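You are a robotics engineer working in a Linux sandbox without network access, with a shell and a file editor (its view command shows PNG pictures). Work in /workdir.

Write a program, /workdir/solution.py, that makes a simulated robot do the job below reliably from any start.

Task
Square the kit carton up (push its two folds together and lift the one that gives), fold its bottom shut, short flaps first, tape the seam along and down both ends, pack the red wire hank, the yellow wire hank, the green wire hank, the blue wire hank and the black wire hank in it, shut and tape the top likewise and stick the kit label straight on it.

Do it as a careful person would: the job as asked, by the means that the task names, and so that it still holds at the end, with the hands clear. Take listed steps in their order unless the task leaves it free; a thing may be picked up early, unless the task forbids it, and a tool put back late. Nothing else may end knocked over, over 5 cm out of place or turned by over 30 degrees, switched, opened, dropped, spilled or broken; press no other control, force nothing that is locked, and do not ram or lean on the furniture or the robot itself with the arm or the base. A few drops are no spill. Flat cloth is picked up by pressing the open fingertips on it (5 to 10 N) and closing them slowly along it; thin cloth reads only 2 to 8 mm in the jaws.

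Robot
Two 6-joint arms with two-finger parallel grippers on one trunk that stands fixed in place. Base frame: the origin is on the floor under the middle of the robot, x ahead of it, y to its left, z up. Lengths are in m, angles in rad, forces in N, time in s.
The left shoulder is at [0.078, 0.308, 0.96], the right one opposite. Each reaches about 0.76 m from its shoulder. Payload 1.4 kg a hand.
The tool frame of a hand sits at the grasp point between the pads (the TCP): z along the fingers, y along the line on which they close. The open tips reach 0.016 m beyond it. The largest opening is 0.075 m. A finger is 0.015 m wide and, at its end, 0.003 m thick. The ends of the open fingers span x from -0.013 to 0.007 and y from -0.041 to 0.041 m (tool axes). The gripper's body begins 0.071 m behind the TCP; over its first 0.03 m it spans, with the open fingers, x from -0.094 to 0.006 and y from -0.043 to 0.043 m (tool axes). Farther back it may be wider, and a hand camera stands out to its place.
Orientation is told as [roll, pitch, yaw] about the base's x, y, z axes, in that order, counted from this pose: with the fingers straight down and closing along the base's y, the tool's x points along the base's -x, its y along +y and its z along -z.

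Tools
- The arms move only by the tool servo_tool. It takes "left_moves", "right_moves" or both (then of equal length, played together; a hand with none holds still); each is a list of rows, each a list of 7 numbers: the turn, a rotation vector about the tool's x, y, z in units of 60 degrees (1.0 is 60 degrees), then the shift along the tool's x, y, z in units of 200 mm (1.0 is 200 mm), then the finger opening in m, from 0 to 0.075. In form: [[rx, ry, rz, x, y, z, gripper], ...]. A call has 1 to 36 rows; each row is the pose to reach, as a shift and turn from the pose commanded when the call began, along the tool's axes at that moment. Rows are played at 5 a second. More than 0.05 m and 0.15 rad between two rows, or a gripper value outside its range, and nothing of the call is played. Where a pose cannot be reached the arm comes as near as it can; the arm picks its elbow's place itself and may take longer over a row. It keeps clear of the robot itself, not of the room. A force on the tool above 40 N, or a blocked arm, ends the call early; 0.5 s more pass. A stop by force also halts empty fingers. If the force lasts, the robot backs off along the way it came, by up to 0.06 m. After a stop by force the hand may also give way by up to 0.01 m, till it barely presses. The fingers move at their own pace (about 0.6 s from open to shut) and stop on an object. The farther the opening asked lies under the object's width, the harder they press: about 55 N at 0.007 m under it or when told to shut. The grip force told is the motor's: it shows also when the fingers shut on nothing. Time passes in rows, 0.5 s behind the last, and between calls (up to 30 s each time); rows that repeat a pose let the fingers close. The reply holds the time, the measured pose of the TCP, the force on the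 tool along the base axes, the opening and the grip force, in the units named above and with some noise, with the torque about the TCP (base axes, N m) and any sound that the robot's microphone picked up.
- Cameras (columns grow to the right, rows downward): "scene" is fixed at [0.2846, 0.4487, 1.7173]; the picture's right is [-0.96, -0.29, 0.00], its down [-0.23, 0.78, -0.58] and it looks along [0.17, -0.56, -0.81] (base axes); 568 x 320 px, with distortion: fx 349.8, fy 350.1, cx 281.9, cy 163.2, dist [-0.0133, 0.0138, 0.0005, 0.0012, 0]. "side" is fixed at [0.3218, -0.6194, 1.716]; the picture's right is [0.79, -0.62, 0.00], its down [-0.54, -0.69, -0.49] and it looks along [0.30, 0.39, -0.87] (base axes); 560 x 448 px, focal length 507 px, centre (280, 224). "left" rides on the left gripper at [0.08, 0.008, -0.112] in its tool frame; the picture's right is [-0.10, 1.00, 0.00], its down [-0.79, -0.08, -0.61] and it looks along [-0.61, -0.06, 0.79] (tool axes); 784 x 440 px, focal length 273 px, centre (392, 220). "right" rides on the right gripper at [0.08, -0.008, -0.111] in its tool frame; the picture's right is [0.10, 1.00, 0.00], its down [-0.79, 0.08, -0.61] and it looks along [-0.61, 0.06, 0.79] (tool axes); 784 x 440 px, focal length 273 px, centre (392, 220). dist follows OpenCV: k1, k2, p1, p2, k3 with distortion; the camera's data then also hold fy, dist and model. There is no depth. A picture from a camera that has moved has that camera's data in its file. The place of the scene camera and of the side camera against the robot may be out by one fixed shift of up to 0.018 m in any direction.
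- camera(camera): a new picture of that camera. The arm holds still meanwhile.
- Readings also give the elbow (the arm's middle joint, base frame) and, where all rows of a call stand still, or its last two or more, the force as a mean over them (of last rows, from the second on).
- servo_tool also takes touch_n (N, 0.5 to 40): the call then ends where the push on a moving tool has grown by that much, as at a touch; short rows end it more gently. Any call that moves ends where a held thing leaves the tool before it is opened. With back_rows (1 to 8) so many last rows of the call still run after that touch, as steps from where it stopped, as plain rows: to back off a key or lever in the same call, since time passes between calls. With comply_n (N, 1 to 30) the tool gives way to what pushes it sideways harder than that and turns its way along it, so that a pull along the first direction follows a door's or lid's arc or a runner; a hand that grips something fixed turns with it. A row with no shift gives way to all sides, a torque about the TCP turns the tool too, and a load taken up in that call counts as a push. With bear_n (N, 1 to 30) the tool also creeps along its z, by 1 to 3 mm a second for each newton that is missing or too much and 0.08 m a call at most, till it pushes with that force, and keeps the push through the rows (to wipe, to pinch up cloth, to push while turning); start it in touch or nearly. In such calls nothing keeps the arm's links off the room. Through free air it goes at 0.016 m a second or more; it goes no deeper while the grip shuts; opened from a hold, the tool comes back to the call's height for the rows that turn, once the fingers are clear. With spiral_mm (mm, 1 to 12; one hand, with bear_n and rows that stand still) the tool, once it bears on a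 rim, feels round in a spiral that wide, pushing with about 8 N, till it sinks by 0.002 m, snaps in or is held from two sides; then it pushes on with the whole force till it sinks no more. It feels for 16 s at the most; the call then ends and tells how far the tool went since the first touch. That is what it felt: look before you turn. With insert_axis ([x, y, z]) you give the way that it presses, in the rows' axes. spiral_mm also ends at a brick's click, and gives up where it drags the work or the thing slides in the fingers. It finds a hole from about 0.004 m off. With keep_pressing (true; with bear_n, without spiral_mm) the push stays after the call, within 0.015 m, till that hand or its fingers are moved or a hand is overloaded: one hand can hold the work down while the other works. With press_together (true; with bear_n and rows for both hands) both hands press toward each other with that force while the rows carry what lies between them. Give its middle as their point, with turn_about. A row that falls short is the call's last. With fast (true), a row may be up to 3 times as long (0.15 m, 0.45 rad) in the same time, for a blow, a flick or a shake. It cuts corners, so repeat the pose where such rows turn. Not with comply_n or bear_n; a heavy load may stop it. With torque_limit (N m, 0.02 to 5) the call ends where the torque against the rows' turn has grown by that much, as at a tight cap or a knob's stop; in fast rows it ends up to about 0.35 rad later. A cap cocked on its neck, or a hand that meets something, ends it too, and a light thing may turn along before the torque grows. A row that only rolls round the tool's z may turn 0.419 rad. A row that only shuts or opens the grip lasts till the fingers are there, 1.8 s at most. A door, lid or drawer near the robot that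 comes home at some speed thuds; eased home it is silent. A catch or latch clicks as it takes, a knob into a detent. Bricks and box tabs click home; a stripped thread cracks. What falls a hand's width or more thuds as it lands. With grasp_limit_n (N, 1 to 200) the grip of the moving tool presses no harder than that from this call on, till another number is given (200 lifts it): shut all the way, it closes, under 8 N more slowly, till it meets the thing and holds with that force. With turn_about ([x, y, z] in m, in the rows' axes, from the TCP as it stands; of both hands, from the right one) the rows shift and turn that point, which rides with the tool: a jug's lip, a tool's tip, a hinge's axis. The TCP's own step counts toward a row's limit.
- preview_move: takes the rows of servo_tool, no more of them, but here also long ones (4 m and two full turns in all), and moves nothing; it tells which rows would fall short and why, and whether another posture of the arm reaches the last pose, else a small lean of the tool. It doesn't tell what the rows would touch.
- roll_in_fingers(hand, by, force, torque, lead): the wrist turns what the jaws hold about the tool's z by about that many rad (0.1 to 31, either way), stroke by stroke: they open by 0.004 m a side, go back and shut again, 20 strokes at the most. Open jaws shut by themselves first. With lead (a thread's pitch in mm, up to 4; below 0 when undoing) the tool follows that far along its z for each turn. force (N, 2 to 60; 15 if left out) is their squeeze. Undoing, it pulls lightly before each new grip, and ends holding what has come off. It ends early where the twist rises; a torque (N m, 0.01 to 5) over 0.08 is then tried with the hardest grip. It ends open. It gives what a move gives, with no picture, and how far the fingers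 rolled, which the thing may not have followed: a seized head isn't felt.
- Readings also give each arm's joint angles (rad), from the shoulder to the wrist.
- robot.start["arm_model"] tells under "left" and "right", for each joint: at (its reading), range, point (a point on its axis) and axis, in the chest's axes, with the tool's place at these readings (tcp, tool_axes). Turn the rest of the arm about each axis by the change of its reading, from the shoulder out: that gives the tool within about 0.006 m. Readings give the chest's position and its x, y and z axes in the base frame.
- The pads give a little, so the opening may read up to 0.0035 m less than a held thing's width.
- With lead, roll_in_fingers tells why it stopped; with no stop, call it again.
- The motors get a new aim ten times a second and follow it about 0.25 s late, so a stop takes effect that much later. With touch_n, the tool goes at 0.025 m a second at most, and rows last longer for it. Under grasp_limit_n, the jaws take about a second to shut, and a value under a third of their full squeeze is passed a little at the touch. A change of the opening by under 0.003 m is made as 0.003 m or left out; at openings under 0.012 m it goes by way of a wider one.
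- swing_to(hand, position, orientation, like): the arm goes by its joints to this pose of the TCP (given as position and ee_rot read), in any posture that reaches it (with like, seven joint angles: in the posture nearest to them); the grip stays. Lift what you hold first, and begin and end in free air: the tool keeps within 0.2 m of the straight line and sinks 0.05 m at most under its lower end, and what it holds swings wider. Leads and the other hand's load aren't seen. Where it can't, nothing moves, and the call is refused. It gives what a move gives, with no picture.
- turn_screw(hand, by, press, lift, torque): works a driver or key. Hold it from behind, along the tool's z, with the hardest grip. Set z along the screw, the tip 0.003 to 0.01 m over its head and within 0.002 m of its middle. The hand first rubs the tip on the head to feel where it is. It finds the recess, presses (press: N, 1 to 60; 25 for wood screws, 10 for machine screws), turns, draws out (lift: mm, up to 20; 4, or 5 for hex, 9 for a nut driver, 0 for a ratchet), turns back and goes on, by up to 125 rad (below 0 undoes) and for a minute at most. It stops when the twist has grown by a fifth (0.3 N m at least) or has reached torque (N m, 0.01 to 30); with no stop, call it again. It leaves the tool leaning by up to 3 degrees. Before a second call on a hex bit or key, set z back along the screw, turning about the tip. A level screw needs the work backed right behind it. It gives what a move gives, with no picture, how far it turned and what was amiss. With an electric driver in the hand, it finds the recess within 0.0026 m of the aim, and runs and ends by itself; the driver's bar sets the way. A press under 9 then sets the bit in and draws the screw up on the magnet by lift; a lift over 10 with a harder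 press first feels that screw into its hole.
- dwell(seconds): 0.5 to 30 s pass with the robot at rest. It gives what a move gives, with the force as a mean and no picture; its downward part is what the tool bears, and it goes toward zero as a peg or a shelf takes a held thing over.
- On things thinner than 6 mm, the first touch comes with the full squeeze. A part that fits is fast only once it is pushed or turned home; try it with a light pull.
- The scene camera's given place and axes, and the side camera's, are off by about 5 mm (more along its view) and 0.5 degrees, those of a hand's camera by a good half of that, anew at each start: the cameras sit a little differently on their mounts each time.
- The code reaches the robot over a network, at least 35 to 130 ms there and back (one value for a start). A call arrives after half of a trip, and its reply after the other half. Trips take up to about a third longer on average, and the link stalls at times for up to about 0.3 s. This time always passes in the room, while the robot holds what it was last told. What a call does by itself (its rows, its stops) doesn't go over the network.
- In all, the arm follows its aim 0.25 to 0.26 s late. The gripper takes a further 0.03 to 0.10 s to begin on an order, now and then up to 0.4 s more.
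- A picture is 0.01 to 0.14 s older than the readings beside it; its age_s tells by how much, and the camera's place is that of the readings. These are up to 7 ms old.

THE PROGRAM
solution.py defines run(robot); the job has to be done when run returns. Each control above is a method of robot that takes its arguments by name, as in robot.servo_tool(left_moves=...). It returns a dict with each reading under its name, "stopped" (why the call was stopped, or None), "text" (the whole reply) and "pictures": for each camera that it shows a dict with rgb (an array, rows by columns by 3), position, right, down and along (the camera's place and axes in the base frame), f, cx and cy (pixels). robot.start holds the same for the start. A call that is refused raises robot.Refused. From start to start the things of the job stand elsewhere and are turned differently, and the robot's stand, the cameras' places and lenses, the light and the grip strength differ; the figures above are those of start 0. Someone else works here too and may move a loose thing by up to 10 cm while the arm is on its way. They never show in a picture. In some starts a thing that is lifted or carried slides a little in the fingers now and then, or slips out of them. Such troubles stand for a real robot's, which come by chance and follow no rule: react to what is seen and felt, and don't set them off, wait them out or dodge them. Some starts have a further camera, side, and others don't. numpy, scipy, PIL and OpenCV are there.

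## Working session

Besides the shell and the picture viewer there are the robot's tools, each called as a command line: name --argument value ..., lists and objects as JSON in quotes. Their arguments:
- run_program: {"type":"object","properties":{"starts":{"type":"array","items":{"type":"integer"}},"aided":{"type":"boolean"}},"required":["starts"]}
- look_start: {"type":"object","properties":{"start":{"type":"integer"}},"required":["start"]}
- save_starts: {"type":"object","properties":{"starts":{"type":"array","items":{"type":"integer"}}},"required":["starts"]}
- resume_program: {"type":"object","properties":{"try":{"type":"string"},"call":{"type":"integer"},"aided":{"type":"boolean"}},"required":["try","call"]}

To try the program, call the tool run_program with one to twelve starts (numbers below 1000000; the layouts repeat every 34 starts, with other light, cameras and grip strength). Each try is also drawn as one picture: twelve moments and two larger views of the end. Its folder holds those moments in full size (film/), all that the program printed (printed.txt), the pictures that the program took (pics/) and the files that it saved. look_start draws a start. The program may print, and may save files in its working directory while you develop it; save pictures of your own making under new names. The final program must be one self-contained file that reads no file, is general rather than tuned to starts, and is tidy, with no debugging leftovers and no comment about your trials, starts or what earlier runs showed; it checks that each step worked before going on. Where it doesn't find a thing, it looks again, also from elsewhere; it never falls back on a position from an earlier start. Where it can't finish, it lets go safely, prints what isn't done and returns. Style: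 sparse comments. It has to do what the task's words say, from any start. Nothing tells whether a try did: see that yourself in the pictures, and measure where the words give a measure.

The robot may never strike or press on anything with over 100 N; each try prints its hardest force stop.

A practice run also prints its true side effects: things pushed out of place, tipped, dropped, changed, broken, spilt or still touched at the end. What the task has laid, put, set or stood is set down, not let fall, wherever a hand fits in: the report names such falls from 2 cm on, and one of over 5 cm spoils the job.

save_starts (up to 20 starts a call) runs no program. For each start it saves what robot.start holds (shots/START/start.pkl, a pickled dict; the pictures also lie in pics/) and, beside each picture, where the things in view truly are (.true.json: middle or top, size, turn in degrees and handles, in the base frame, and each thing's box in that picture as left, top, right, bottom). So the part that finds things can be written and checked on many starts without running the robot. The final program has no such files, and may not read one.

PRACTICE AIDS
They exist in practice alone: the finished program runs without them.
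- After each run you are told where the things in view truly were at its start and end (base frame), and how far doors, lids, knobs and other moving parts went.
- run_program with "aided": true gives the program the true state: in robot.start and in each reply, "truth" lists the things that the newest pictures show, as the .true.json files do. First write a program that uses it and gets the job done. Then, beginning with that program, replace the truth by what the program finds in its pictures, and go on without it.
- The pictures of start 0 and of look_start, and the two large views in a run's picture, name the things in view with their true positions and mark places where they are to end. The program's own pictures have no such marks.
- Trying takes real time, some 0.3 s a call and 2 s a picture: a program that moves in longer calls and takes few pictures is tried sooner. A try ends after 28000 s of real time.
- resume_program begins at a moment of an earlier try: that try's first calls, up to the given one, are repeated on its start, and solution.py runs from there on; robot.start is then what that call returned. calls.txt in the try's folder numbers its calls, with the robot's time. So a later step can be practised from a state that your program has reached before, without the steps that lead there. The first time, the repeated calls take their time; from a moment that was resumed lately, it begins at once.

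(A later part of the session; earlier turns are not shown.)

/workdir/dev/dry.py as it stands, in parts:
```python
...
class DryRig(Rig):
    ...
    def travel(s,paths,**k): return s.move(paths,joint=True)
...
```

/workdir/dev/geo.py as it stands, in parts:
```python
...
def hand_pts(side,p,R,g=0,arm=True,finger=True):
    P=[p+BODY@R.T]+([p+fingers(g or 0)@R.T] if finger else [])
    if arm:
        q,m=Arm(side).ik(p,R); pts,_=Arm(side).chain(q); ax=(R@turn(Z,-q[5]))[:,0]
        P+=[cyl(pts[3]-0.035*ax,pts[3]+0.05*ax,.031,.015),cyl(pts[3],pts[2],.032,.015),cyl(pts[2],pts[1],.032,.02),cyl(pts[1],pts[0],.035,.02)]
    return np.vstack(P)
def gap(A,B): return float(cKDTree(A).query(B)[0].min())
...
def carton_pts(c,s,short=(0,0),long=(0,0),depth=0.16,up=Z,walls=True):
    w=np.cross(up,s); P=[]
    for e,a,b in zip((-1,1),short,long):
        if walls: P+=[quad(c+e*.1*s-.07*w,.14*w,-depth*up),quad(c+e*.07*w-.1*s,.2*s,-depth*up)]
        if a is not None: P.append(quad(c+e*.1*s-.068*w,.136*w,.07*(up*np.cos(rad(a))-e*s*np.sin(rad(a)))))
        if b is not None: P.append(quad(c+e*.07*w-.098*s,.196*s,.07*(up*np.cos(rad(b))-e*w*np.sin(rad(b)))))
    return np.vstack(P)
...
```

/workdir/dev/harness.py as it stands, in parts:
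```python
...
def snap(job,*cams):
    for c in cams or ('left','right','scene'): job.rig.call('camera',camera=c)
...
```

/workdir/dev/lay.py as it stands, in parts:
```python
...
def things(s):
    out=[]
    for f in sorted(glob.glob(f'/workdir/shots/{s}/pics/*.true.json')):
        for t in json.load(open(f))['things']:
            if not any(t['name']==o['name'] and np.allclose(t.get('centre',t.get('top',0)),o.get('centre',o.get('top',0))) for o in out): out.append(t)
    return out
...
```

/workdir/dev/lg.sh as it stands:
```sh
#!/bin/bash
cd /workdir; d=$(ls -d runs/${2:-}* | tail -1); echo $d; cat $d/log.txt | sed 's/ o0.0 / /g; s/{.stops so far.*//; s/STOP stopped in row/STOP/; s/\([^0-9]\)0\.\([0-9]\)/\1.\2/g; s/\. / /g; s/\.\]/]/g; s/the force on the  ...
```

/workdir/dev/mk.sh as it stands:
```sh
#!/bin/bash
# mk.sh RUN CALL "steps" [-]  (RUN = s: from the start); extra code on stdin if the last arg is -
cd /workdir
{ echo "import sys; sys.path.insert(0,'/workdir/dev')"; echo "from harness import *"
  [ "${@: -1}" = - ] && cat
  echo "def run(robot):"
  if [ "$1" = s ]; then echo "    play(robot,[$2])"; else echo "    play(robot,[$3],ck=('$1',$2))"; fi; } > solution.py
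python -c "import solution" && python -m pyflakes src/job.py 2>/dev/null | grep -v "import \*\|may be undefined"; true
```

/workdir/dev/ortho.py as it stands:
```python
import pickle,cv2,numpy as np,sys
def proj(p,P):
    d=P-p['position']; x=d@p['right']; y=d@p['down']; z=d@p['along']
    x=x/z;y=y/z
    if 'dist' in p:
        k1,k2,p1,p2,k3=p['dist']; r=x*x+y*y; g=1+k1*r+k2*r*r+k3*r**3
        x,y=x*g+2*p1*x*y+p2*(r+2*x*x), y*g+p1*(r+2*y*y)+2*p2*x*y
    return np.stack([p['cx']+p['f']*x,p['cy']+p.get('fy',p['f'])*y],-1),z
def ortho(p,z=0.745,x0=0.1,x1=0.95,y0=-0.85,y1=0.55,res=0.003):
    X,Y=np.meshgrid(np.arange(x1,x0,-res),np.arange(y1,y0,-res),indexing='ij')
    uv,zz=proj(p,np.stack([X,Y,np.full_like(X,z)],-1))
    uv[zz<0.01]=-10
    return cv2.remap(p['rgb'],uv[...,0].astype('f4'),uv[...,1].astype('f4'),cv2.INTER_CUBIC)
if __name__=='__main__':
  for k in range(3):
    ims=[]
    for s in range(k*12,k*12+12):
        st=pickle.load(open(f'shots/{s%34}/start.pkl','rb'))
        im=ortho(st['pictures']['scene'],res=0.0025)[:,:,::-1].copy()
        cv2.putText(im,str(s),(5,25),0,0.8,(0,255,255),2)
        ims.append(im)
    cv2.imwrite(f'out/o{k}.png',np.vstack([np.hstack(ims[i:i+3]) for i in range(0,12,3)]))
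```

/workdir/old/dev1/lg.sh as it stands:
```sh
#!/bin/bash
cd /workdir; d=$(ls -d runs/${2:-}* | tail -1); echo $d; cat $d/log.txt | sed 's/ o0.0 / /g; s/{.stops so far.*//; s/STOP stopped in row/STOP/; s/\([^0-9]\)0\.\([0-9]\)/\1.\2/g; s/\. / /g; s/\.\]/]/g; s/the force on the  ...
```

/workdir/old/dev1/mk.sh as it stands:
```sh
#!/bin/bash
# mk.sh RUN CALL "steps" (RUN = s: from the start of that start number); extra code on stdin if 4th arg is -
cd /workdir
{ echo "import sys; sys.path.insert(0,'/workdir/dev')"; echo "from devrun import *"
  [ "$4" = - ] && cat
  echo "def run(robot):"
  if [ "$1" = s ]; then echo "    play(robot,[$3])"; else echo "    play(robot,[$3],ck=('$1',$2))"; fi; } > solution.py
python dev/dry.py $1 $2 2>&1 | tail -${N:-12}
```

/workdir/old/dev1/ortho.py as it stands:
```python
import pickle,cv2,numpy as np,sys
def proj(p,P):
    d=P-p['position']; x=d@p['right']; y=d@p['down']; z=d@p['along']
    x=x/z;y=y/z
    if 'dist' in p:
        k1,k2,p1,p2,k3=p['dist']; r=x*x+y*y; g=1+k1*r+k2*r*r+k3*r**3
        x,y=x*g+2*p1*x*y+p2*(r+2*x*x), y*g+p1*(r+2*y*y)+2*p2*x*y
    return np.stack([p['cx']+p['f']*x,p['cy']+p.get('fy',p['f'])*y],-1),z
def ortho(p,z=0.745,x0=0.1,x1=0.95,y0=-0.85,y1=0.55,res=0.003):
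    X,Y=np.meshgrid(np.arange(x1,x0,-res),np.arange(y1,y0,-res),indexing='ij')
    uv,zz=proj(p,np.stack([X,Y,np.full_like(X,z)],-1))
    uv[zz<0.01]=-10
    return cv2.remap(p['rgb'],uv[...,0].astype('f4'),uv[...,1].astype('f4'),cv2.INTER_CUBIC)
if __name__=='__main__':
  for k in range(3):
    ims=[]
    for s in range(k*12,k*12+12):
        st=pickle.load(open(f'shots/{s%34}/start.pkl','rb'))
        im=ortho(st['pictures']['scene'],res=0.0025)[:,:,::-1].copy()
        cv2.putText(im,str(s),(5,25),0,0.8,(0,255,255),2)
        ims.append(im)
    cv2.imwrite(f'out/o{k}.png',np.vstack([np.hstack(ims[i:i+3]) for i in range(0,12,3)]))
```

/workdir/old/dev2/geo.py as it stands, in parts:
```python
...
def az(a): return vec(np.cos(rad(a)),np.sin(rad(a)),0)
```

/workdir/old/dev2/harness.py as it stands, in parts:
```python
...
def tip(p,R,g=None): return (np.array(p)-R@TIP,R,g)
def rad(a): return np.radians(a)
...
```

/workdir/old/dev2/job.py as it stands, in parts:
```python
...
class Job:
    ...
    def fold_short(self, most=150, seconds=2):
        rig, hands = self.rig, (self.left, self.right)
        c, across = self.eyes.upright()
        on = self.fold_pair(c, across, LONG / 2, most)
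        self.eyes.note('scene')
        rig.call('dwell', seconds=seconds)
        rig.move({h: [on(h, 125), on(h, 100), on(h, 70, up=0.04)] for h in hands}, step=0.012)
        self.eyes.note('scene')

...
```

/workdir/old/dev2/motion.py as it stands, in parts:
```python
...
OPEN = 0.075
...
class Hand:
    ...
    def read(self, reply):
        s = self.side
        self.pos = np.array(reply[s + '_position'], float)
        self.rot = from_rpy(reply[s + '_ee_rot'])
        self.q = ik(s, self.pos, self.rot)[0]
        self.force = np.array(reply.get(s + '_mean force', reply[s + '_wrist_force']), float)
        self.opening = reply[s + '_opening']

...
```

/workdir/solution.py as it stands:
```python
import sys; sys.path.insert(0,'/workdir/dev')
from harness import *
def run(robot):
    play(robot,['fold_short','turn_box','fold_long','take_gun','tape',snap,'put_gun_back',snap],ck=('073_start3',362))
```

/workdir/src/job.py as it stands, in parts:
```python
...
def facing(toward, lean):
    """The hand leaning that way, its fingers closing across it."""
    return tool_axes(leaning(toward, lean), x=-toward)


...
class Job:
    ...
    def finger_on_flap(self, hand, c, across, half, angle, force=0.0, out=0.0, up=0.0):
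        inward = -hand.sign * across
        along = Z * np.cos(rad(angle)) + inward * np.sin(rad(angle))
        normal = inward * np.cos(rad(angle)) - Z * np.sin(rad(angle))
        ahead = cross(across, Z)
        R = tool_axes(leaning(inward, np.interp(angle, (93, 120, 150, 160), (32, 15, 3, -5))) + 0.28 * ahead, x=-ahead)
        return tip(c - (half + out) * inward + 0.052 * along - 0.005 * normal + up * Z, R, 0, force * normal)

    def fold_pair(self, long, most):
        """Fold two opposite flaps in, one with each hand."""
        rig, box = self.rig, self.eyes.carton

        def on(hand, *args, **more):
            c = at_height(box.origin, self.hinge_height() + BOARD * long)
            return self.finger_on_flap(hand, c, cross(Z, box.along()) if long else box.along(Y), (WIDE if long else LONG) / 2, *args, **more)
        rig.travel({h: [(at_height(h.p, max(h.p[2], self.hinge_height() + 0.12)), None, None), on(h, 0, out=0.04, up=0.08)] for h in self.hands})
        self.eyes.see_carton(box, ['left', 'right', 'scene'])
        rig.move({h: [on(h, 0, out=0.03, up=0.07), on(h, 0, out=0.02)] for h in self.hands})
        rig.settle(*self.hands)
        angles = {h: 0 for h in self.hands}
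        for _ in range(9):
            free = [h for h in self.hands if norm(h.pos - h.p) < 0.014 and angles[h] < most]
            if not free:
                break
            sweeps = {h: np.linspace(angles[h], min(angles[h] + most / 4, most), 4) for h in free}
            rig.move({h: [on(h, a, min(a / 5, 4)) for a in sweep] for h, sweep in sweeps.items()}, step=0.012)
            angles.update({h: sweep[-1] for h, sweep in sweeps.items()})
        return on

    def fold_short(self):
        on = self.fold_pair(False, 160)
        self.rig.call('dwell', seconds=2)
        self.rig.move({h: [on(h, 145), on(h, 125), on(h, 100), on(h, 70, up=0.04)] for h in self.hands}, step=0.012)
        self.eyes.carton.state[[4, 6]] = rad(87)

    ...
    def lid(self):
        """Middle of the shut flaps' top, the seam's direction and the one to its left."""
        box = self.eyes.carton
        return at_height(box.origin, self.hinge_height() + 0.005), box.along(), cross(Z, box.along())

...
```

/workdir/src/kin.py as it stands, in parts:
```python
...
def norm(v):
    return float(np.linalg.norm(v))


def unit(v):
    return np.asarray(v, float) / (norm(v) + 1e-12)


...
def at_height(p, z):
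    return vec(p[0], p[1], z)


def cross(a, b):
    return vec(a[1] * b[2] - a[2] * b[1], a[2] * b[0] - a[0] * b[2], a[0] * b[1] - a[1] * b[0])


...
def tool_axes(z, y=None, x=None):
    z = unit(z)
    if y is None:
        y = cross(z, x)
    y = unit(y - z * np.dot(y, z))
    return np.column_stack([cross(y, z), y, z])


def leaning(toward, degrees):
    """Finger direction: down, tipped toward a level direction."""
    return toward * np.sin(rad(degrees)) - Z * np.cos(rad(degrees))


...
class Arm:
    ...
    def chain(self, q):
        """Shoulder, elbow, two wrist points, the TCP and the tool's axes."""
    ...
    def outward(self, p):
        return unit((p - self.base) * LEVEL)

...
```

```bash
cd /workdir && python - <<'E'
p='src/job.py'; s=open(p).read()
s=s.replace("np.interp(angle, (93, 120, 150, 160), (32, 15, 3, -5))","np.interp(angle, (93, 120, 153), (32, 18, 6))")
s=s.replace("norm(h.pos - h.p) < 0.014 and","norm(h.pos - h.p) < 0.026 and").replace("min(a / 5, 4)","min(a / 3, 6.5 if long else 5)")
s=s.replace("self.fold_pair(False, 160)","self.fold_pair(False, 153)").replace("[on(h, 145), on(h, 125), on(h, 100)","[on(h, 125), on(h, 100)")
open(p,'w').write(s)
E
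dev/mk.sh 073_start3 362 "'fold_short','turn_box','fold_long','take_gun','tape',snap,'put_gun_back',snap"
```

```text
(no output)
```

resume_program --try "073_start3" --call 362 --aided true

```text
start 3: the program ran to its end; ended at 710 s after 73 calls; force stops 0; side effects: none; picture: runs/076_start3/film.png
truly, at the start (base frame, m): kit carton middle [0.485, -0.277, 0.742], turned -57.0 degrees; wire hank middle [0.402, -0.073, 0.753], turned -22.0 degrees; kit carton inside top [0.452, -0.298, 0.813], turned -57.0 degrees; wire hank middle [0.43, 0.107, 0.753], turned -36.0 degrees; wire hank middle [0.642, 0.151, 0.753], turned 54.0 degrees; wire hank middle [0.525, 0.229, 0.753], turned 86.0 degrees; wire hank middle [0.505, 0.007, 0.753], turned 0.0 degrees; kit label middle [0.631, -0.012, 0.815], turned -65.0 degrees; kit carton left bottom flap middle [0.404, -0.294, 0.748], turned to 0.0 degrees (shut 90.0, open 0.0); kit carton left wall middle [0.469, -0.252, 0.748], turned to 2.0 degrees (shut 90.0, open 0.0); kit carton front bottom flap middle [0.417, -0.321, 0.742], turned to 0.0 degrees (shut 90.0, open 0.0); kit carton left top flap middle [0.533, -0.209, 0.748], turned to 0.0 degrees (shut 90.0, open 0.0); kit carton front top flap middle [0.553, -0.232, 0.742], turned to 0.0 degrees (shut 90.0, open 0.0); kit carton back bottom flap middle [0.494, -0.438, 0.751], turned to 0.0 degrees (shut 90.0, open 0.0); kit carton back wall middle [0.562, -0.394, 0.751], turned to 178.0 degrees (shut 90.0, open 0.0); kit carton back top flap middle [0.63, -0.349, 0.751], turned to 0.0 degrees (shut 90.0, open 0.0)
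truly, at the end (base frame, m): kit carton middle [0.457, -0.202, 0.787], turned -165.0 degrees; wire hank middle [0.464, -0.173, 0.758], turned 144.0 degrees; kit carton inside top [0.438, -0.132, 0.748], turned -165.0 degrees; wire hank middle [0.454, -0.089, 0.759], turned -67.0 degrees; wire hank middle [0.423, -0.182, 0.768], turned 155.0 degrees; wire hank middle [0.438, -0.141, 0.771], turned -140.0 degrees; kit label middle [0.631, -0.012, 0.815], turned -65.0 degrees; red tape gun middle [0.63, -0.627, 0.769], turned 0.0 degrees; kit carton back top flap middle [0.433, -0.096, 0.833], turned to 89.8 degrees (shut 90.0, open 0.0); kit carton back wall middle [0.423, -0.062, 0.788], turned to 88.4 degrees (shut 90.0, open 0.0); kit carton right top flap middle [0.377, -0.15, 0.829], turned to 90.0 degrees (shut 90.0, open 0.0); kit carton left top flap middle [0.504, -0.113, 0.829], turned to 90.0 degrees (shut 90.0, open 0.0); kit carton right wall middle [0.342, -0.158, 0.788], turned to 91.6 degrees (shut 90.0, open 0.0); kit carton front top flap middle [0.448, -0.167, 0.833], turned to 90.3 degrees (shut 90.0, open 0.0); kit carton back bottom flap middle [0.433, -0.096, 0.742], turned to 89.9 degrees (shut 90.0, open 0.0); kit carton left wall middle [0.539, -0.105, 0.787], turned to 91.6 degrees (shut 90.0, open 0.0)
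truly, parts that move: kit carton left bottom flap turns from 90 (shut) to 0 (open) degrees: 0 at the start, 0 to 89.7 on the way, 89.7 at the end; kit carton left wall turns from 90 (shut) to 0 (open) degrees: 2 at the start, 2 to 91.9 on the way, 91.6 at the end; kit carton front bottom flap turns from 90 (shut) to 0 (open) degrees: 0 at the start, 0 to 89.9 on the way, 89.9 at the end; kit carton left top flap turns from 90 (shut) to 0 (open) degrees: 0 at the start, 0 to 149.7 on the way, 90 at the end; kit carton front top flap turns from 90 (shut) to 0 (open) degrees: 0 at the start, -0.7 to 90.4 on the way, 90.3 at the end; kit carton back bottom flap turns from 90 (shut) to 0 (open) degrees: 0 at the start, 0 to 89.9 on the way, 89.9 at the end; kit carton back wall turns from 90 (shut) to 0 (open) degrees: 178 at the start, 88.1 to 178 on the way, 88.4 at the end; kit carton back top flap turns from 90 (shut) to 0 (open) degrees: 0 at the start, -0.7 to 90.3 on the way, 89.8 at the end
```

```bash
cd /workdir && H=100 dev/lg.sh 200 | grep -v "take_gun\|put_gun\|turn_box\|fold_pair:3[23][018] .*F\[.*\]$"
```

```text
runs/076_start3
== fold_short
#363 t583.1 fold_pair:328  L[.338 -.012 .975] F[7 -7 3] e[3 2 0][0 0 0] R[.538 -.24 .972] F[-14 2 -5] e[-2 0 -3][0 1 0]  | FTF=1 KTF=-1 LBF=90 LW=92 RBF=90 RTF=-3 RW=92 C[.495, -.074, .787] yaw-47.0 t
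carton upright [ .441 -.119] [-49  94  -1   2  -6   5] 89 [.04 .04]
#369 t588.8 fold_pair:338  L[.38 -.067 .884] F[-9 11 1] e[-4 -3 -3][0 0 -1] R[.492 -.188 .881] F[2 -4 4] e[4 -4 -7][-1 -1 0]  | LTF=41 RTF=38
#370 t590.4 fold_pair:338  L[.392 -.08 .851] F[-6 8 4] e[-6 0 -10][1 1 -1] R[.482 -.176 .858] F[13 -3 4] e[9 -8 -3][-1 -2 0]  | LTF=87 RTF=76
#371 t592.0 fold_pair:338  L[.39 -.078 .812] F[-6 7 1] e[-8 3 -15][2 2 -1] R[.468 -.172 .821] F[10 2 1] e[-3 -6 -7][-1 1 0]  | KBF=90 LTF=130 RTF=119 C[.493, -.074, .788] yaw-47.0 tilt90
#372 t593.7 fold_pair:338  L[.383 -.069 .802] F[-6 7 4] e[-4 0 1][1 1 -1] R[.482 -.188 .798] F[8 3 0] e[-1 -9 -3][-2 1 -1]  | LTF=149 RTF=154
#373 t596.3 fold_short:344 dwell L[.382 -.068 .802] F[-6 7 4] e[-5 0 1][1 1 -1] R[.484 -.189 .798] F[8 3 -0] e[0 -10 -3][-2 0 -1]
#374 t599.7 fold_short:345  L[.394 -.079 .905] F[-1 0 -4] e[-2 -1 -1][0 1 0] R[.474 -.17 .905] F[-18 0 -3] e[-1 0 -1][0 0 0]  | FTF=-1 LTF=86 RTF=88
carton upright [ .438 -.12 ] [-48  94  87   0  87  -0] 83 [0   .04]
== fold_long
carton upright [ .437 -.144] [ 9 93 87 -3 87 -1] 104 [.03 .01]
#389 t625.7 fold_pair:338  L[.417 -.077 .896] F[-10 17 4] e[-3 6 -1][1 1 0] R[.438 -.211 .895] F[9 -9 3] e[-2 -5 -2][-1 0 0]  | FTF=18 KTF=18
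#390 t627.3 fold_pair:338  L[.42 -.097 .88 ] F[-9 13 5] e[-3 4 -7][1 1 0] R[.435 -.193 .885] F[7 -6 5] e[-2 -5 -2][-1 0 0]  | FTF=42 KTF=51 LTF=88
#391 t628.9 fold_pair:338  L[.422 -.108 .859] F[-7 10 7] e[-3 6 -11][2 1 0] R[.432 -.18 .863] F[1 -4 9] e[-2 -5 -8][-1 1 0]  | FTF=75 KTF=81
#392 t630.6 fold_pair:338  L[.422 -.108 .85 ] F[0 3 17] e[-4 11 0][2 1 1] R[.433 -.179 .85 ] F[3 -5 14] e[-1 -9 0][-2 1 -1]  | FTF=90 KTF=90 LTF=90 RTF=90
#393 t634.0 fold_long:379  L[.38 -.152 .842] F[-2 5 16] e[4 4 -5][1 0 1]  | KTF=84
#394 t636.2 fold_long:381  R[.455 -.29 .95 ] F[-11 4 -4] o.0746 e[2 -2 0][0 0 0]
carton upright [ .437 -.144] [10 92 90 90 90 90] 69 [.11 .06]
== tape
#404 t653.8 tape:431  R[.501 -.127 1.064] F[15 -3 -1] e[-2 3 3][0 0 1]
#405 t655.8 tape:432  R[.541 -.124 .984] F[-14 1 -7] e[0 0 -5][0 1 0]
#406 t656.8 tape:433  R[.542 -.124 .995] F[-2 0 -10] e[1 0 5][0 0 0]
#407 t657.9 tape:433  R[.541 -.124 .994] F[16 -2 -1] e[1 0 4][0 0 0]
#408 t658.9 brace:430  L[.385 -.152 .843] F[-5 3 14] e[9 5 -4][0 0 2]
#409 t661.1 roll:425  R[.523 -.127 .992] F[19 -0 -3] e[0 1 2][0 0 0]
roller .113 .001 -.058
#410 t665.1 roll:425  R[.474 -.134 1.06 ] F[13 -1 -1] e[0 2 4][1 0 0] {'heard': 'rip'}
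roller .092 .006 .017
#411 t667.1 roll:425  R[.431 -.143 1.047] F[8 -2 6] e[-7 2 5][1 1 0] {'heard': 'rip'}  | KTF=90
roller .05 .004 .004
#412 t669.2 roll:425  R[.393 -.151 1.044] F[8 -1 5] e[-6 3 5][1 1 0] {'heard': 'rip'}
roller .021 .003 .004
#413 t672.8 tape:443  L[.357 -.09 .843] F[-0 1 16] e[-4 4 -5][0 0 -1]
#414 t675.8 roll:425  R[.315 -.166 1.032] F[6 -1 5] e[-5 3 4][1 1 0] {'heard': 'rip, rip'}
roller -.031 .002 .003
#415 t678.7 roll:425  R[.244 -.179 1.016] F[5 -0 5] e[-3 2 4][1 1 0] {'heard': 'rip, rip'}
roller -.079 -.001 .002
#416 t681.3 roll:425  R[.18 -.189 1.008] F[2 2 -1] e[-5 3 2][1 3 0] {'heard': 'rip'}
roller -.138 .001 -.001
#417 t682.3 brace:430  L[.354 -.092 .842] F[-1 3 15] e[-7 2 -5][0 0 -2]
#418 t685.7 roll:425  R[.201 -.191 .931] F[-4 -1 2] e[1 -1 5][-1 0 0] {'right hand out of reach, approached as far as the arm can': "row 14 (row 14: the arm would meet the robot's body; short by .006 
#419 t686.6 roll:425 swing_to R[.199 -.193 .924] F[1 -2 -2] e[-2 -2 -7][-2 2 0]
roller -.119 -.018 -.085
#420 t688.8 roll:425  R[.228 -.172 .957] F[-13 1 -3] e[-4 3 7][2 0 1]  | C[.46, -.202, .788] yaw-164.0 tilt90
roller -.114 .012 -.07
#421 t691.2 tape:454  R[.237 -.181 1.072] F[-4 1 -8] e[0 0 2][0 0 0] {'heard': 'snap'}
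#422 t694.1 tape:455  L[.341 .029 .973] F[-1 -1 -5] e[2 -1 3][0 0 0]  | C[.457, -.202, .787] yaw-165.0 tilt90
== snap
== snap
```

```bash
cd /workdir && grep "^#418" runs/076*/log.txt | cut -c150-420; python dev/crop.py 076 0.44 -0.132 0.79 0.15 3 423-440; python - <<'E'
import cv2
a=cv2.imread('/workdir/out/a.png'); f=cv2.imread('/workdir/runs/076_start3/film.png'); print(a.shape,f.shape)
E
```

```text
w 14 (row 14: the arm would meet the robot's body; short by 0.006 m and 0.0 rad)", 'heard': 'rip, snap, rip'}  | C[0.457, -0.204, 0.788] yaw-165.0 tilt90
(1000, 1500, 3) (1000, 1280, 3)
```

View /workdir/out/a.png

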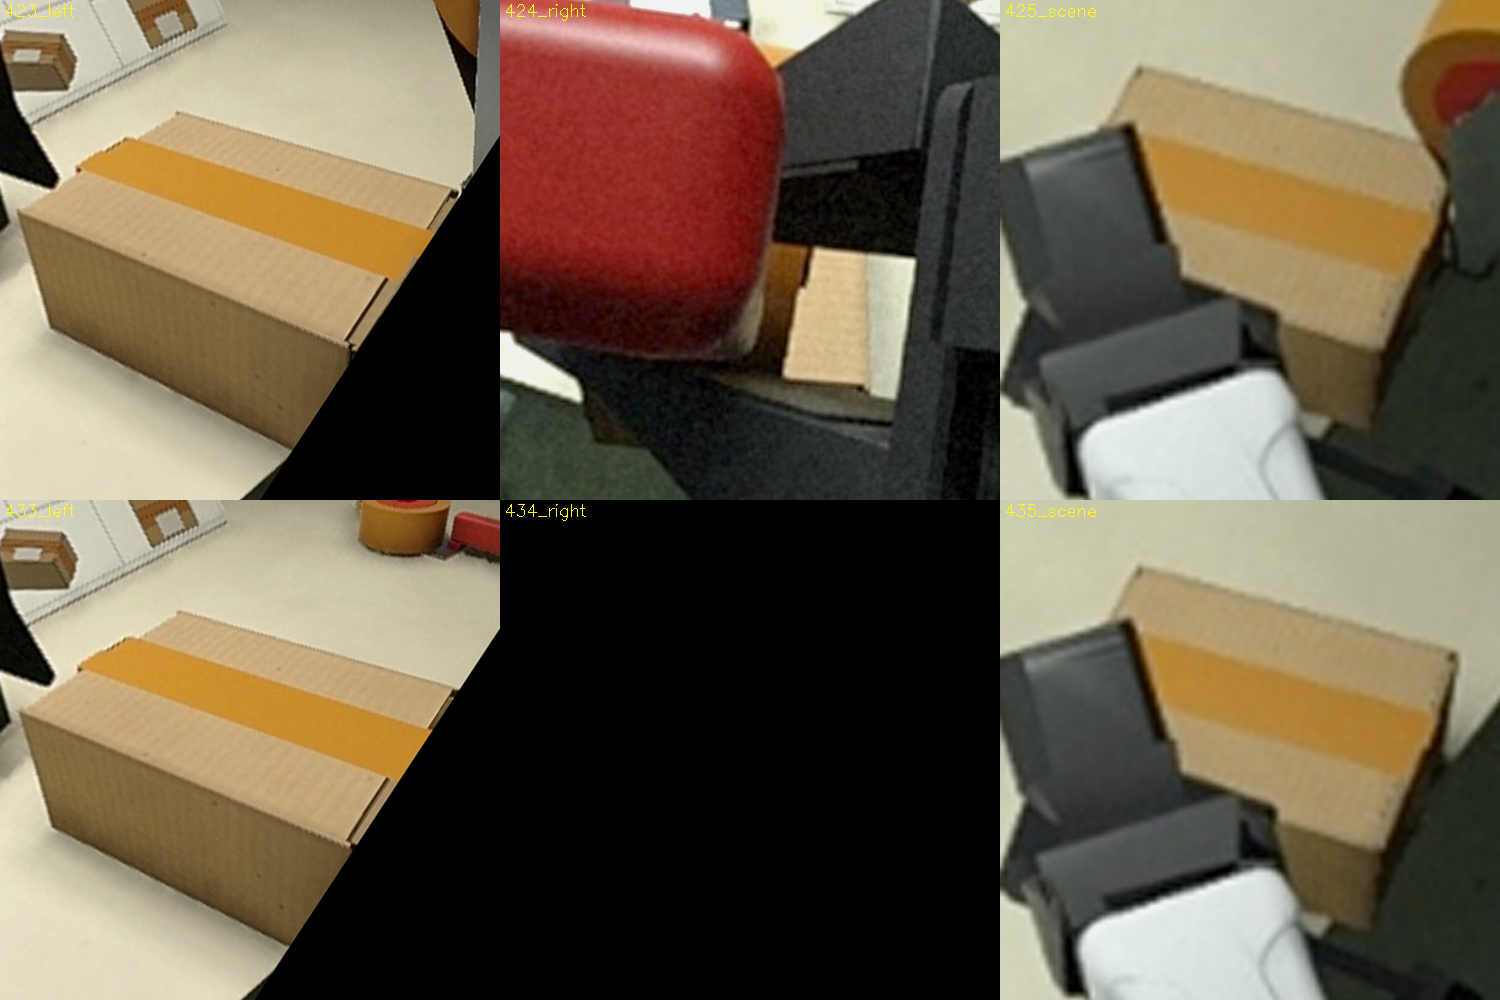

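```bash
cd /workdir && cat > dev/t32.py <<'E'
from geo import *
A=Arm('right')
def at(c,s,along,up,tilt,grip=GRIP,hand=GUN_HAND):
    e1,e2=leaning(s,tilt),leaning(s,tilt+90); G=np.column_stack([e1,e2,cross(e1,e2)])
    return c+along*s+(.012+up)*Z-G@(ROLLER-grip),G@hand
far=[(.13,-.06,17),(.112,-.025,20),(.115,.012,25),(.13,.02,28)]; near_=[(-.075,0,46),(-.127,.002,50),(-.124,-.03,50),(-.112,-.078,50),(-.135,-.072,38),(-.135,.03,30)]
if __name__=='__main__':
  for name,z in(('inverted',.904),('upright',.836)):
    print(name,'far margin/near margin/wrist-shoulder; cols delta'); ds=(0,-7,-14,-21,-28,-35)
    for rho in(.39,.41,.43,.45,.47):
        o=f'{rho} '
        for d in ds:
            c=at_height(A.base,z)+rho*az(rad(22)); s=az(rad(22+d))
            mf=min(A.ik(*at(c,s,*p))[1] for p in far); qs=[A.ik(*at(c,s,*p)) for p in near_]
            dist=min(norm((A.chain(q)[0][3]-A.base)[:2]) for q,m in qs)
            o+=f' {d}:{mf*100:3.0f}/{min(m for q,m in qs)*100:3.0f}/{dist*1000:3.0f}'
        print(o)
  c=vec(.437,-.144,.836); s=az(rad(10))
  for p in far+near_: q,m=A.ik(*at(c,s,*p)); print(p,q.round(2),A.chain(q)[0][3],A.chain(q)[0][1])
E
cd dev; python t32.py
```

```text
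inverted far margin/near margin/wrist-shoulder; cols delta
0.39  0:-42/-49/172 -7:-25/-38/129 -14: 11/-22/ 88 -21: 33/ 21/ 53 -28: 38/  2/ 43 -35: 24/-29/ 70
0.41  0:-38/-43/182 -7:-27/-24/140 -14: -1/  2/101 -21: 22/ 19/ 70 -28: 36/  6/ 62 -35: 21/-21/ 85
0.43  0:-47/-37/193 -7:-29/-16/152 -14:-10/ 12/115 -21: 10/ 18/ 88 -28: 30/  8/ 82 -35: 19/-17/101
0.45  0:-60/-32/206 -7:-42/ -8/166 -14:-23/ 21/131 -21: -3/ 19/107 -28: 17/  8/102 -35: 17/-16/118
0.47  0:-74/-27/220 -7:-55/ -1/181 -14:-36/ 29/148 -21:-15/ 22/127 -28:  5/  8/122 -35: 15/-14/136
upright far margin/near margin/wrist-shoulder; cols delta
0.39  0:-18/-22/172 -7: 18/ -7/129 -14: 38/  6/ 88 -21: 54/ -5/ 53 -28: 38/-31/ 43 -35: 24/-29/ 70
0.41  0:-20/-16/182 -7:  5/  2/140 -14: 25/ 14/101 -21: 45/ -8/ 70 -28: 36/-15/ 62 -35: 21/-21/ 85
0.43  0:-27/-10/193 -7: -8/ 11/152 -14: 12/ 12/115 -21: 32/ -8/ 88 -28: 33/-15/ 82 -35: 19/-17/101
0.45  0:-41/ -5/206 -7:-22/ 19/166 -14: -2/ 13/131 -21: 19/ -5/107 -28: 31/-12/102 -35: 17/-16/118
0.47  0:-55/  0/220 -7:-35/ 26/181 -14:-15/ 16/148 -21:  6/ -1/127 -28: 27/ -7/122 -35: 15/-14/136
(0.13, -0.06, 17) [ 0.04  0.89  0.89  1.22 -0.9   1.36] [ 0.547 -0.281  1.06 ] [ 0.285 -0.291  1.126]
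(0.112, -0.025, 20) [ 0.03  0.7   1.1   1.17 -0.91  1.35] [ 0.515 -0.286  1.092] [ 0.25  -0.294  1.162]
(0.115, 0.012, 25) [ 0.02  0.58  1.18  1.13 -0.92  1.34] [ 0.495 -0.29   1.123] [ 0.225 -0.296  1.181]
(0.13, 0.02, 28) [ 0.02  0.57  1.19  1.07 -0.93  1.35] [ 0.497 -0.29   1.126] [ 0.222 -0.296  1.182]
(-0.075, 0, 46) [-0.23 -0.47  2.52  0.82 -1.09  0.93] [ 0.221 -0.338  1.064] [-0.036 -0.277  1.196]
(-0.127, 0.002, 50) [-0.48 -0.58  2.61  1.3  -1.14  0.37] [ 0.155 -0.35   1.053] [-0.051 -0.242  1.18 ]
(-0.124, -0.03, 50) [-0.46 -0.53  2.72  1.1  -1.14  0.41] [ 0.158 -0.349  1.021] [-0.042 -0.249  1.188]
(-0.112, -0.078, 50) [-0.4  -0.37  2.86  0.66 -1.14  0.55] [ 0.17  -0.347  0.973] [-0.009 -0.271  1.206]
(-0.135, -0.072, 38) [-0.31 -0.4   2.69  0.87 -1.04  0.75] [ 0.193 -0.343  1.013] [-0.019 -0.274  1.203]
(-0.135, 0.03, 30) [-0.22 -0.4   2.19  1.34 -0.98  0.93] [ 0.227 -0.337  1.133] [-0.02  -0.282  1.204]
```

```bash
cd /workdir && cat >> dev/harness.py <<'E'
def ends(job):
    """look at both end walls"""
    rig,L,R=job.rig,job.left,job.right; c,s,w=job.lid()
    rig.travel({R:[(c-.17*s-.04*w+.12*Z,facing(s,10),OPEN),(c-.17*s-.03*w-.01*Z,facing(s,10),OPEN)],
                L:[(L.p+.05*Z,None,None),(c+.15*s+.1*w+.05*Z,tool_axes(leaning(L.arm.outward(c+.15*s+.1*w),30),x=unit(w+.7*s)),OPEN)]})
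    snap(job,'right','left')
    rig.travel({R:[(c-.17*s-.04*w+.12*Z,None,None)],L:[(L.p+.08*Z,None,None)]})
E
ls runs/076*/ck*; dev/mk.sh 076_start3 435 "ends"
```

```text
runs/076_start3/ck374.pkl
runs/076_start3/ck382.pkl
runs/076_start3/ck397.pkl
runs/076_start3/ck403.pkl
runs/076_start3/ck422.pkl
runs/076_start3/ck425.pkl
runs/076_start3/ck432.pkl
runs/076_start3/ck435.pkl
```

resume_program --try "076_start3" --call 435

```text
start 3: the program ran to its end; ended at 721 s after 5 calls; force stops 0; side effects: none; picture: runs/077_start3/film.png
truly, at the start (base frame, m): kit carton middle [0.485, -0.277, 0.742], turned -57.0 degrees; wire hank middle [0.402, -0.073, 0.753], turned -22.0 degrees; kit carton inside top [0.452, -0.298, 0.813], turned -57.0 degrees; wire hank middle [0.43, 0.107, 0.753], turned -36.0 degrees; wire hank middle [0.642, 0.151, 0.753], turned 54.0 degrees; wire hank middle [0.525, 0.229, 0.753], turned 86.0 degrees; wire hank middle [0.505, 0.007, 0.753], turned 0.0 degrees; kit label middle [0.631, -0.012, 0.815], turned -65.0 degrees; kit carton left bottom flap middle [0.404, -0.294, 0.748], turned to 0.0 degrees (shut 90.0, open 0.0); kit carton left wall middle [0.469, -0.252, 0.748], turned to 2.0 degrees (shut 90.0, open 0.0); kit carton front bottom flap middle [0.417, -0.321, 0.742], turned to 0.0 degrees (shut 90.0, open 0.0); kit carton left top flap middle [0.533, -0.209, 0.748], turned to 0.0 degrees (shut 90.0, open 0.0); kit carton front top flap middle [0.553, -0.232, 0.742], turned to 0.0 degrees (shut 90.0, open 0.0); kit carton back bottom flap middle [0.494, -0.438, 0.751], turned to 0.0 degrees (shut 90.0, open 0.0); kit carton back wall middle [0.562, -0.394, 0.751], turned to 178.0 degrees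 (shut 90.0, open 0.0); kit carton back top flap middle [0.63, -0.349, 0.751], turned to 0.0 degrees (shut 90.0, open 0.0)
truly, at the end (base frame, m): kit carton middle [0.457, -0.202, 0.787], turned -165.0 degrees; wire hank middle [0.464, -0.173, 0.758], turned 144.0 degrees; kit carton inside top [0.438, -0.132, 0.748], turned -165.0 degrees; wire hank middle [0.454, -0.089, 0.759], turned -67.0 degrees; wire hank middle [0.423, -0.182, 0.768], turned 155.0 degrees; wire hank middle [0.438, -0.141, 0.771], turned -140.0 degrees; kit label middle [0.631, -0.012, 0.815], turned -65.0 degrees; kit carton left top flap middle [0.504, -0.113, 0.829], turned to 90.0 degrees (shut 90.0, open 0.0); kit carton right top flap middle [0.377, -0.15, 0.829], turned to 90.0 degrees (shut 90.0, open 0.0); kit carton left wall middle [0.539, -0.105, 0.787], turned to 91.6 degrees (shut 90.0, open 0.0); kit carton right wall middle [0.342, -0.158, 0.788], turned to 91.6 degrees (shut 90.0, open 0.0); kit carton back top flap middle [0.433, -0.096, 0.833], turned to 89.8 degrees (shut 90.0, open 0.0); label feeder middle [0.666, 0.003, 0.777], turned -65.0 degrees; kit carton front top flap middle [0.448, -0.167, 0.833], turned to 90.3 degrees (shut 90.0, open 0.0); kit carton back wall middle [0.423, -0.062, 0.788], turned to 88.4 degrees (shut 90.0, open 0.0); kit carton left bottom flap middle [0.504, -0.113, 0.746], turned to 89.7 degrees (shut 90.0, open 0.0)
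truly, parts that move: kit carton left bottom flap turns from 90 (shut) to 0 (open) degrees: 0 at the start, 0 to 89.7 on the way, 89.7 at the end; kit carton left wall turns from 90 (shut) to 0 (open) degrees: 2 at the start, 2 to 91.9 on the way, 91.6 at the end; kit carton front bottom flap turns from 90 (shut) to 0 (open) degrees: 0 at the start, 0 to 89.9 on the way, 89.9 at the end; kit carton left top flap turns from 90 (shut) to 0 (open) degrees: 0 at the start, 0 to 149.7 on the way, 90 at the end; kit carton front top flap turns from 90 (shut) to 0 (open) degrees: 0 at the start, -0.7 to 90.4 on the way, 90.3 at the end; kit carton back bottom flap turns from 90 (shut) to 0 (open) degrees: 0 at the start, 0 to 89.9 on the way, 89.9 at the end; kit carton back wall turns from 90 (shut) to 0 (open) degrees: 178 at the start, 88.1 to 178 on the way, 88.4 at the end; kit carton back top flap turns from 90 (shut) to 0 (open) degrees: 0 at the start, -0.7 to 90.3 on the way, 89.8 at the end
```

```bash
cd /workdir && python dev/crop.py 077 0.342 -0.158 0.79 0.09 2 right; cp out/a.png out/b.png;  python dev/crop.py 077 0.539 -0.105 0.79 0.09 2 left; python -c "
import cv2,numpy as np
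cv2.imwrite('/workdir/out/a.png',np.hstack([cv2.imread('/workdir/out/'+k+'.png')[:,:500] for k in 'ba']))"
```

```text
(no output)
```

View /workdir/out/a.png

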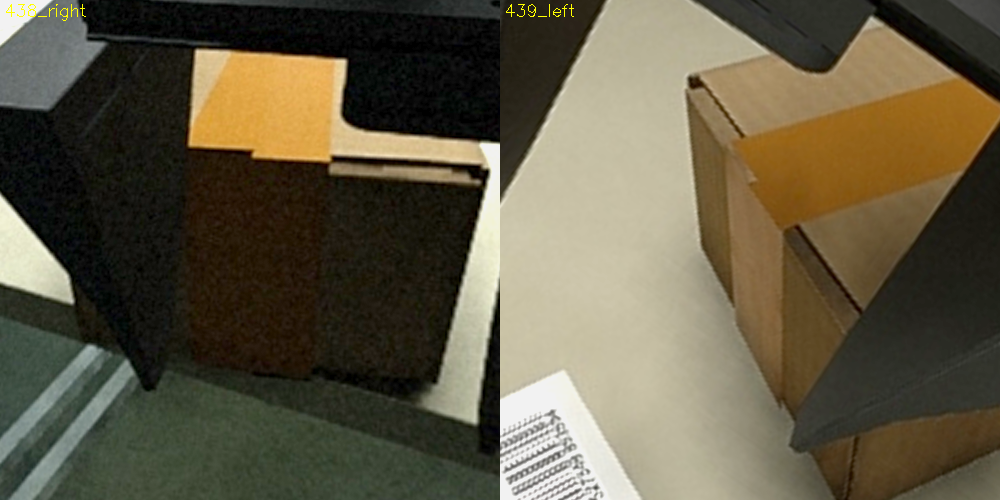

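```bash
cd /workdir && python dev/crop.py 077 0.65 0.0 0.8 0.1 2 left; cp out/a.png out/b.png; python dev/crop.py 068_start3 0.65 0.0 0.8 0.1 3 left 3-12; cp out/a.png out/c.png; python dev/crop.py 077 0.72 -0.25 0.79 0.17 2 left;  python -c "
import cv2,numpy as np
r=lambda k:cv2.imread('/workdir/out/'+k+'.png')
cv2.imwrite('/workdir/out/a.png',np.hstack([r('b')[:,:500],r('c')[:500,500:1000],r('a')[:,:500]]))"
```

```text
(no output)
```

View /workdir/out/a.png

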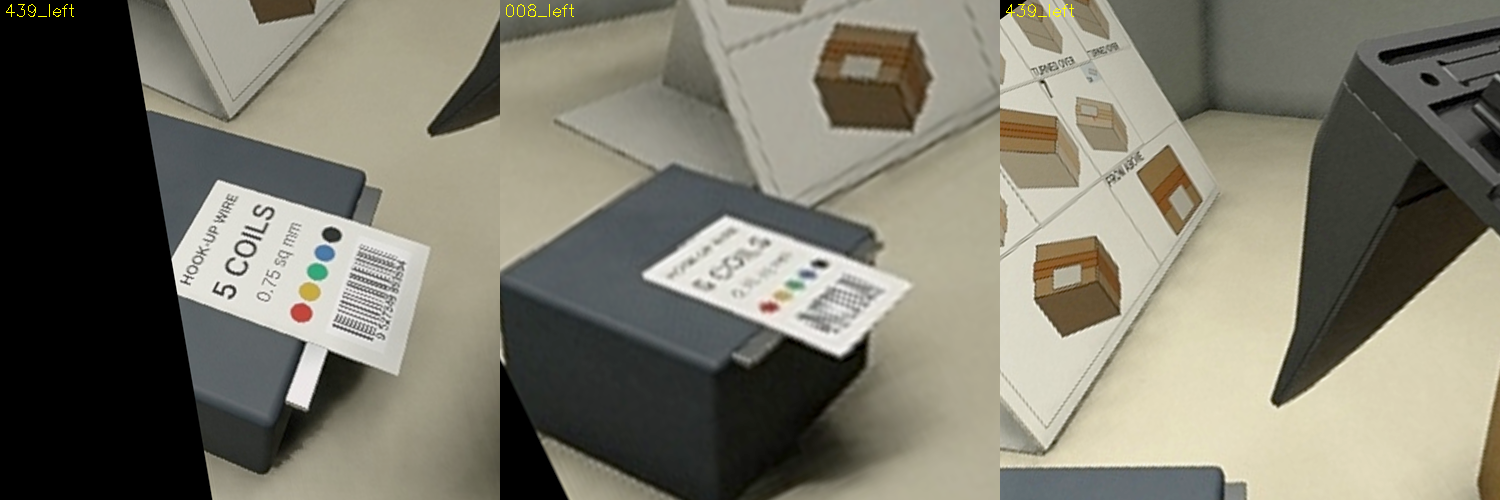

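```bash
cd /workdir && cat > dev/t33.py <<'E'
from geo import *
from lay import things
def hold(d,pitch,roll): return tool_axes(leaning(d,90-pitch),x=roll*cross(Z,d))
for s in range(34):
    t=[t for t in things(s) if t['name']=='kit label'][0]; d=az(rad(t['yaw']+90)); p=vec(*t['centre'])-.033*d
    c=vec(.46,-.14,.836); sd=az(rad(7)); o=f"{s} {p[:2].round(2)} {t['yaw']+90:.0f} "
    box=carton_pts(c,sd,(90,90),(90,90),depth=.09)
    for side in SIDES:
        A=Arm(side)
        for roll in(1,-1):
            m1=min(A.ik(*tip(p-k*d+u*Z,hold(d,10,roll))[:2])[1] for k,u in((0,0),(.04,0),(.03,.08)))
            m2=min(A.ik(*tip(c-k*sd+u*Z,hold(sd,28,roll))[:2])[1] for k,u in((.03,0.005),(.07,0.02),(.03,.08)))
            g=gap(hand_pts(side,*tip(p-.02*d,hold(d,10,roll))[:2],.03),box)
            o+=f" {side[0]}{roll:+d}:{m1*100:4.0f}/{m2*100:3.0f}/{g*1000:3.0f}"
    print(o)
E
cd dev; python t33.py
```

```text
0 [ 0.6  -0.07] 18  l+1:  -2/  9/  1 l-1:   6/-59/  1 r+1:  11/ 12/  1 r-1:  16/ 30/  0
1 [0.53 0.17] 0  l+1:  -9/  9/155 l-1: -28/-59/136 r+1:  20/ 12/133 r-1:   7/ 30/136
2 [0.59 0.11] 7  l+1:  33/  9/ 76 l-1:  11/-59/ 51 r+1:  34/ 12/ 54 r-1:  35/ 30/ 51
3 [ 0.6  -0.03] 25  l+1:   2/  9/  1 l-1:  -7/-59/  1 r+1:  19/ 12/  1 r-1:  20/ 30/  1
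4 [ 0.59 -0.01] -2  l+1:  52/  9/  1 l-1:  30/-59/  1 r+1:  32/ 12/  1 r-1:  56/ 30/  1
5 [0.55 0.07] -8  l+1:  15/  9/ 64 l-1:  -2/-59/ 52 r+1:  19/ 12/ 64 r-1:  43/ 30/ 52
6 [0.6  0.02] 25  l+1:  29/  9/  1 l-1:   1/-59/  1 r+1:  24/ 12/  1 r-1:  28/ 30/  1
7 [0.51 0.24] 13  l+1: -10/  9/194 l-1: -39/-59/167 r+1:  30/ 12/145 r-1:   0/ 30/167
8 [0.55 0.05] -25  l+1:   1/  9/ 86 l-1:  -1/-59/ 91 r+1: -33/ 12/ 86 r-1:   5/ 30/ 91
9 [0.57 0.11] -24  l+1:  -6/  9/140 l-1:  -2/-59/143 r+1: -40/ 12/140 r-1: -40/ 30/125
10 [ 0.48 -0.06] -9  l+1:  42/  9/  1 l-1:  16/-59/  2 r+1:   7/ 12/  1 r-1:  41/ 30/  2
11 [0.51 0.05] -8  l+1:   9/  9/ 53 l-1: -13/-59/ 42 r+1:  13/ 12/ 53 r-1:  37/ 30/ 42
12 [0.49 0.22] -34  l+1: -42/  9/285 l-1:  -8/-59/291 r+1:-144/ 12/181 r-1:-205/ 30/176
13 [0.62 0.  ] 27  l+1:   5/  9/  1 l-1:  -5/-59/  1 r+1:  28/ 12/  1 r-1:  29/ 30/  1
14 [0.56 0.05] 9  l+1:  51/  9/ 15 l-1:  23/-59/  2 r+1:  29/ 12/ 14 r-1:  50/ 30/  2
15 [0.48 0.07] 0  l+1:  14/  9/ 62 l-1: -17/-59/ 48 r+1:  21/ 12/ 62 r-1:  44/ 30/ 48
16 [0.57 0.03] 4  l+1:  49/  9/  2 l-1:  23/-59/  1 r+1:  30/ 12/  2 r-1:  53/ 30/  1
17 [0.67 0.06] -21  l+1:  37/  9/ 69 l-1:  37/-59/ 70 r+1:  11/ 12/ 69 r-1: -41/ 30/ 67
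18 [ 0.61 -0.14] 7  l+1: -24/  9/  1 l-1:  20/-59/  1 r+1:   4/ 12/  1 r-1:  12/ 30/  1
19 [0.57 0.13] -7  l+1:   4/  9/122 l-1:  -8/-59/109 r+1:  17/ 12/110 r-1:   1/ 30/109
20 [0.57 0.14] -6  l+1:   3/  9/127 l-1: -10/-59/114 r+1:  17/ 12/113 r-1:   1/ 30/114
21 [0.56 0.22] -17  l+1: -22/  9/239 l-1: -12/-59/236 r+1: -31/ 12/145 r-1: -92/ 30/155
22 [0.69 0.08] 28  l+1:   5/  9/  1 l-1:  17/-59/ 10 r+1:  35/ 12/  1 r-1:  30/ 30/ 10
23 [0.54 0.07] -6  l+1:  12/  9/ 68 l-1:  -8/-59/ 55 r+1:  19/ 12/ 68 r-1:  43/ 30/ 55
24 [0.6 0. ] 6  l+1:  61/  9/  1 l-1:  30/-59/  1 r+1:  27/ 12/  1 r-1:  46/ 30/  1
25 [0.57 0.28] -25  l+1: -11/  9/312 l-1:  13/-59/317 r+1:-135/ 12/164 r-1:-200/ 30/166
26 [0.49 0.06] -10  l+1:  -2/  9/ 74 l-1: -25/-59/ 70 r+1:   3/ 12/ 74 r-1:  29/ 30/ 70
27 [0.51 0.09] 4  l+1:  21/  9/ 64 l-1:  -7/-59/ 42 r+1:  28/ 12/ 64 r-1:  56/ 30/ 42
28 [0.55 0.11] -8  l+1:   4/  9/104 l-1: -11/-59/ 92 r+1:  15/ 12/101 r-1:  21/ 30/ 92
29 [0.57 0.15] 13  l+1:  31/  9/ 96 l-1:   4/-59/ 69 r+1:  36/ 12/ 65 r-1:  39/ 30/ 69
30 [0.52 0.11] -1  l+1:   5/  9/ 94 l-1: -19/-59/ 76 r+1:  21/ 12/ 94 r-1:  46/ 30/ 76
31 [0.5 0.1] -4  l+1:   1/  9/ 90 l-1: -23/-59/ 74 r+1:  16/ 12/ 90 r-1:  40/ 30/ 74
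32 [ 0.55 -0.02] -28  l+1:  17/  9/ 19 l-1:  12/-59/ 26 r+1: -23/ 12/ 19 r-1:  20/ 30/ 26
33 [0.45 0.22] -24  l+1: -78/  9/259 l-1: -50/-59/267 r+1: -82/ 12/197 r-1:-144/ 30/196
```

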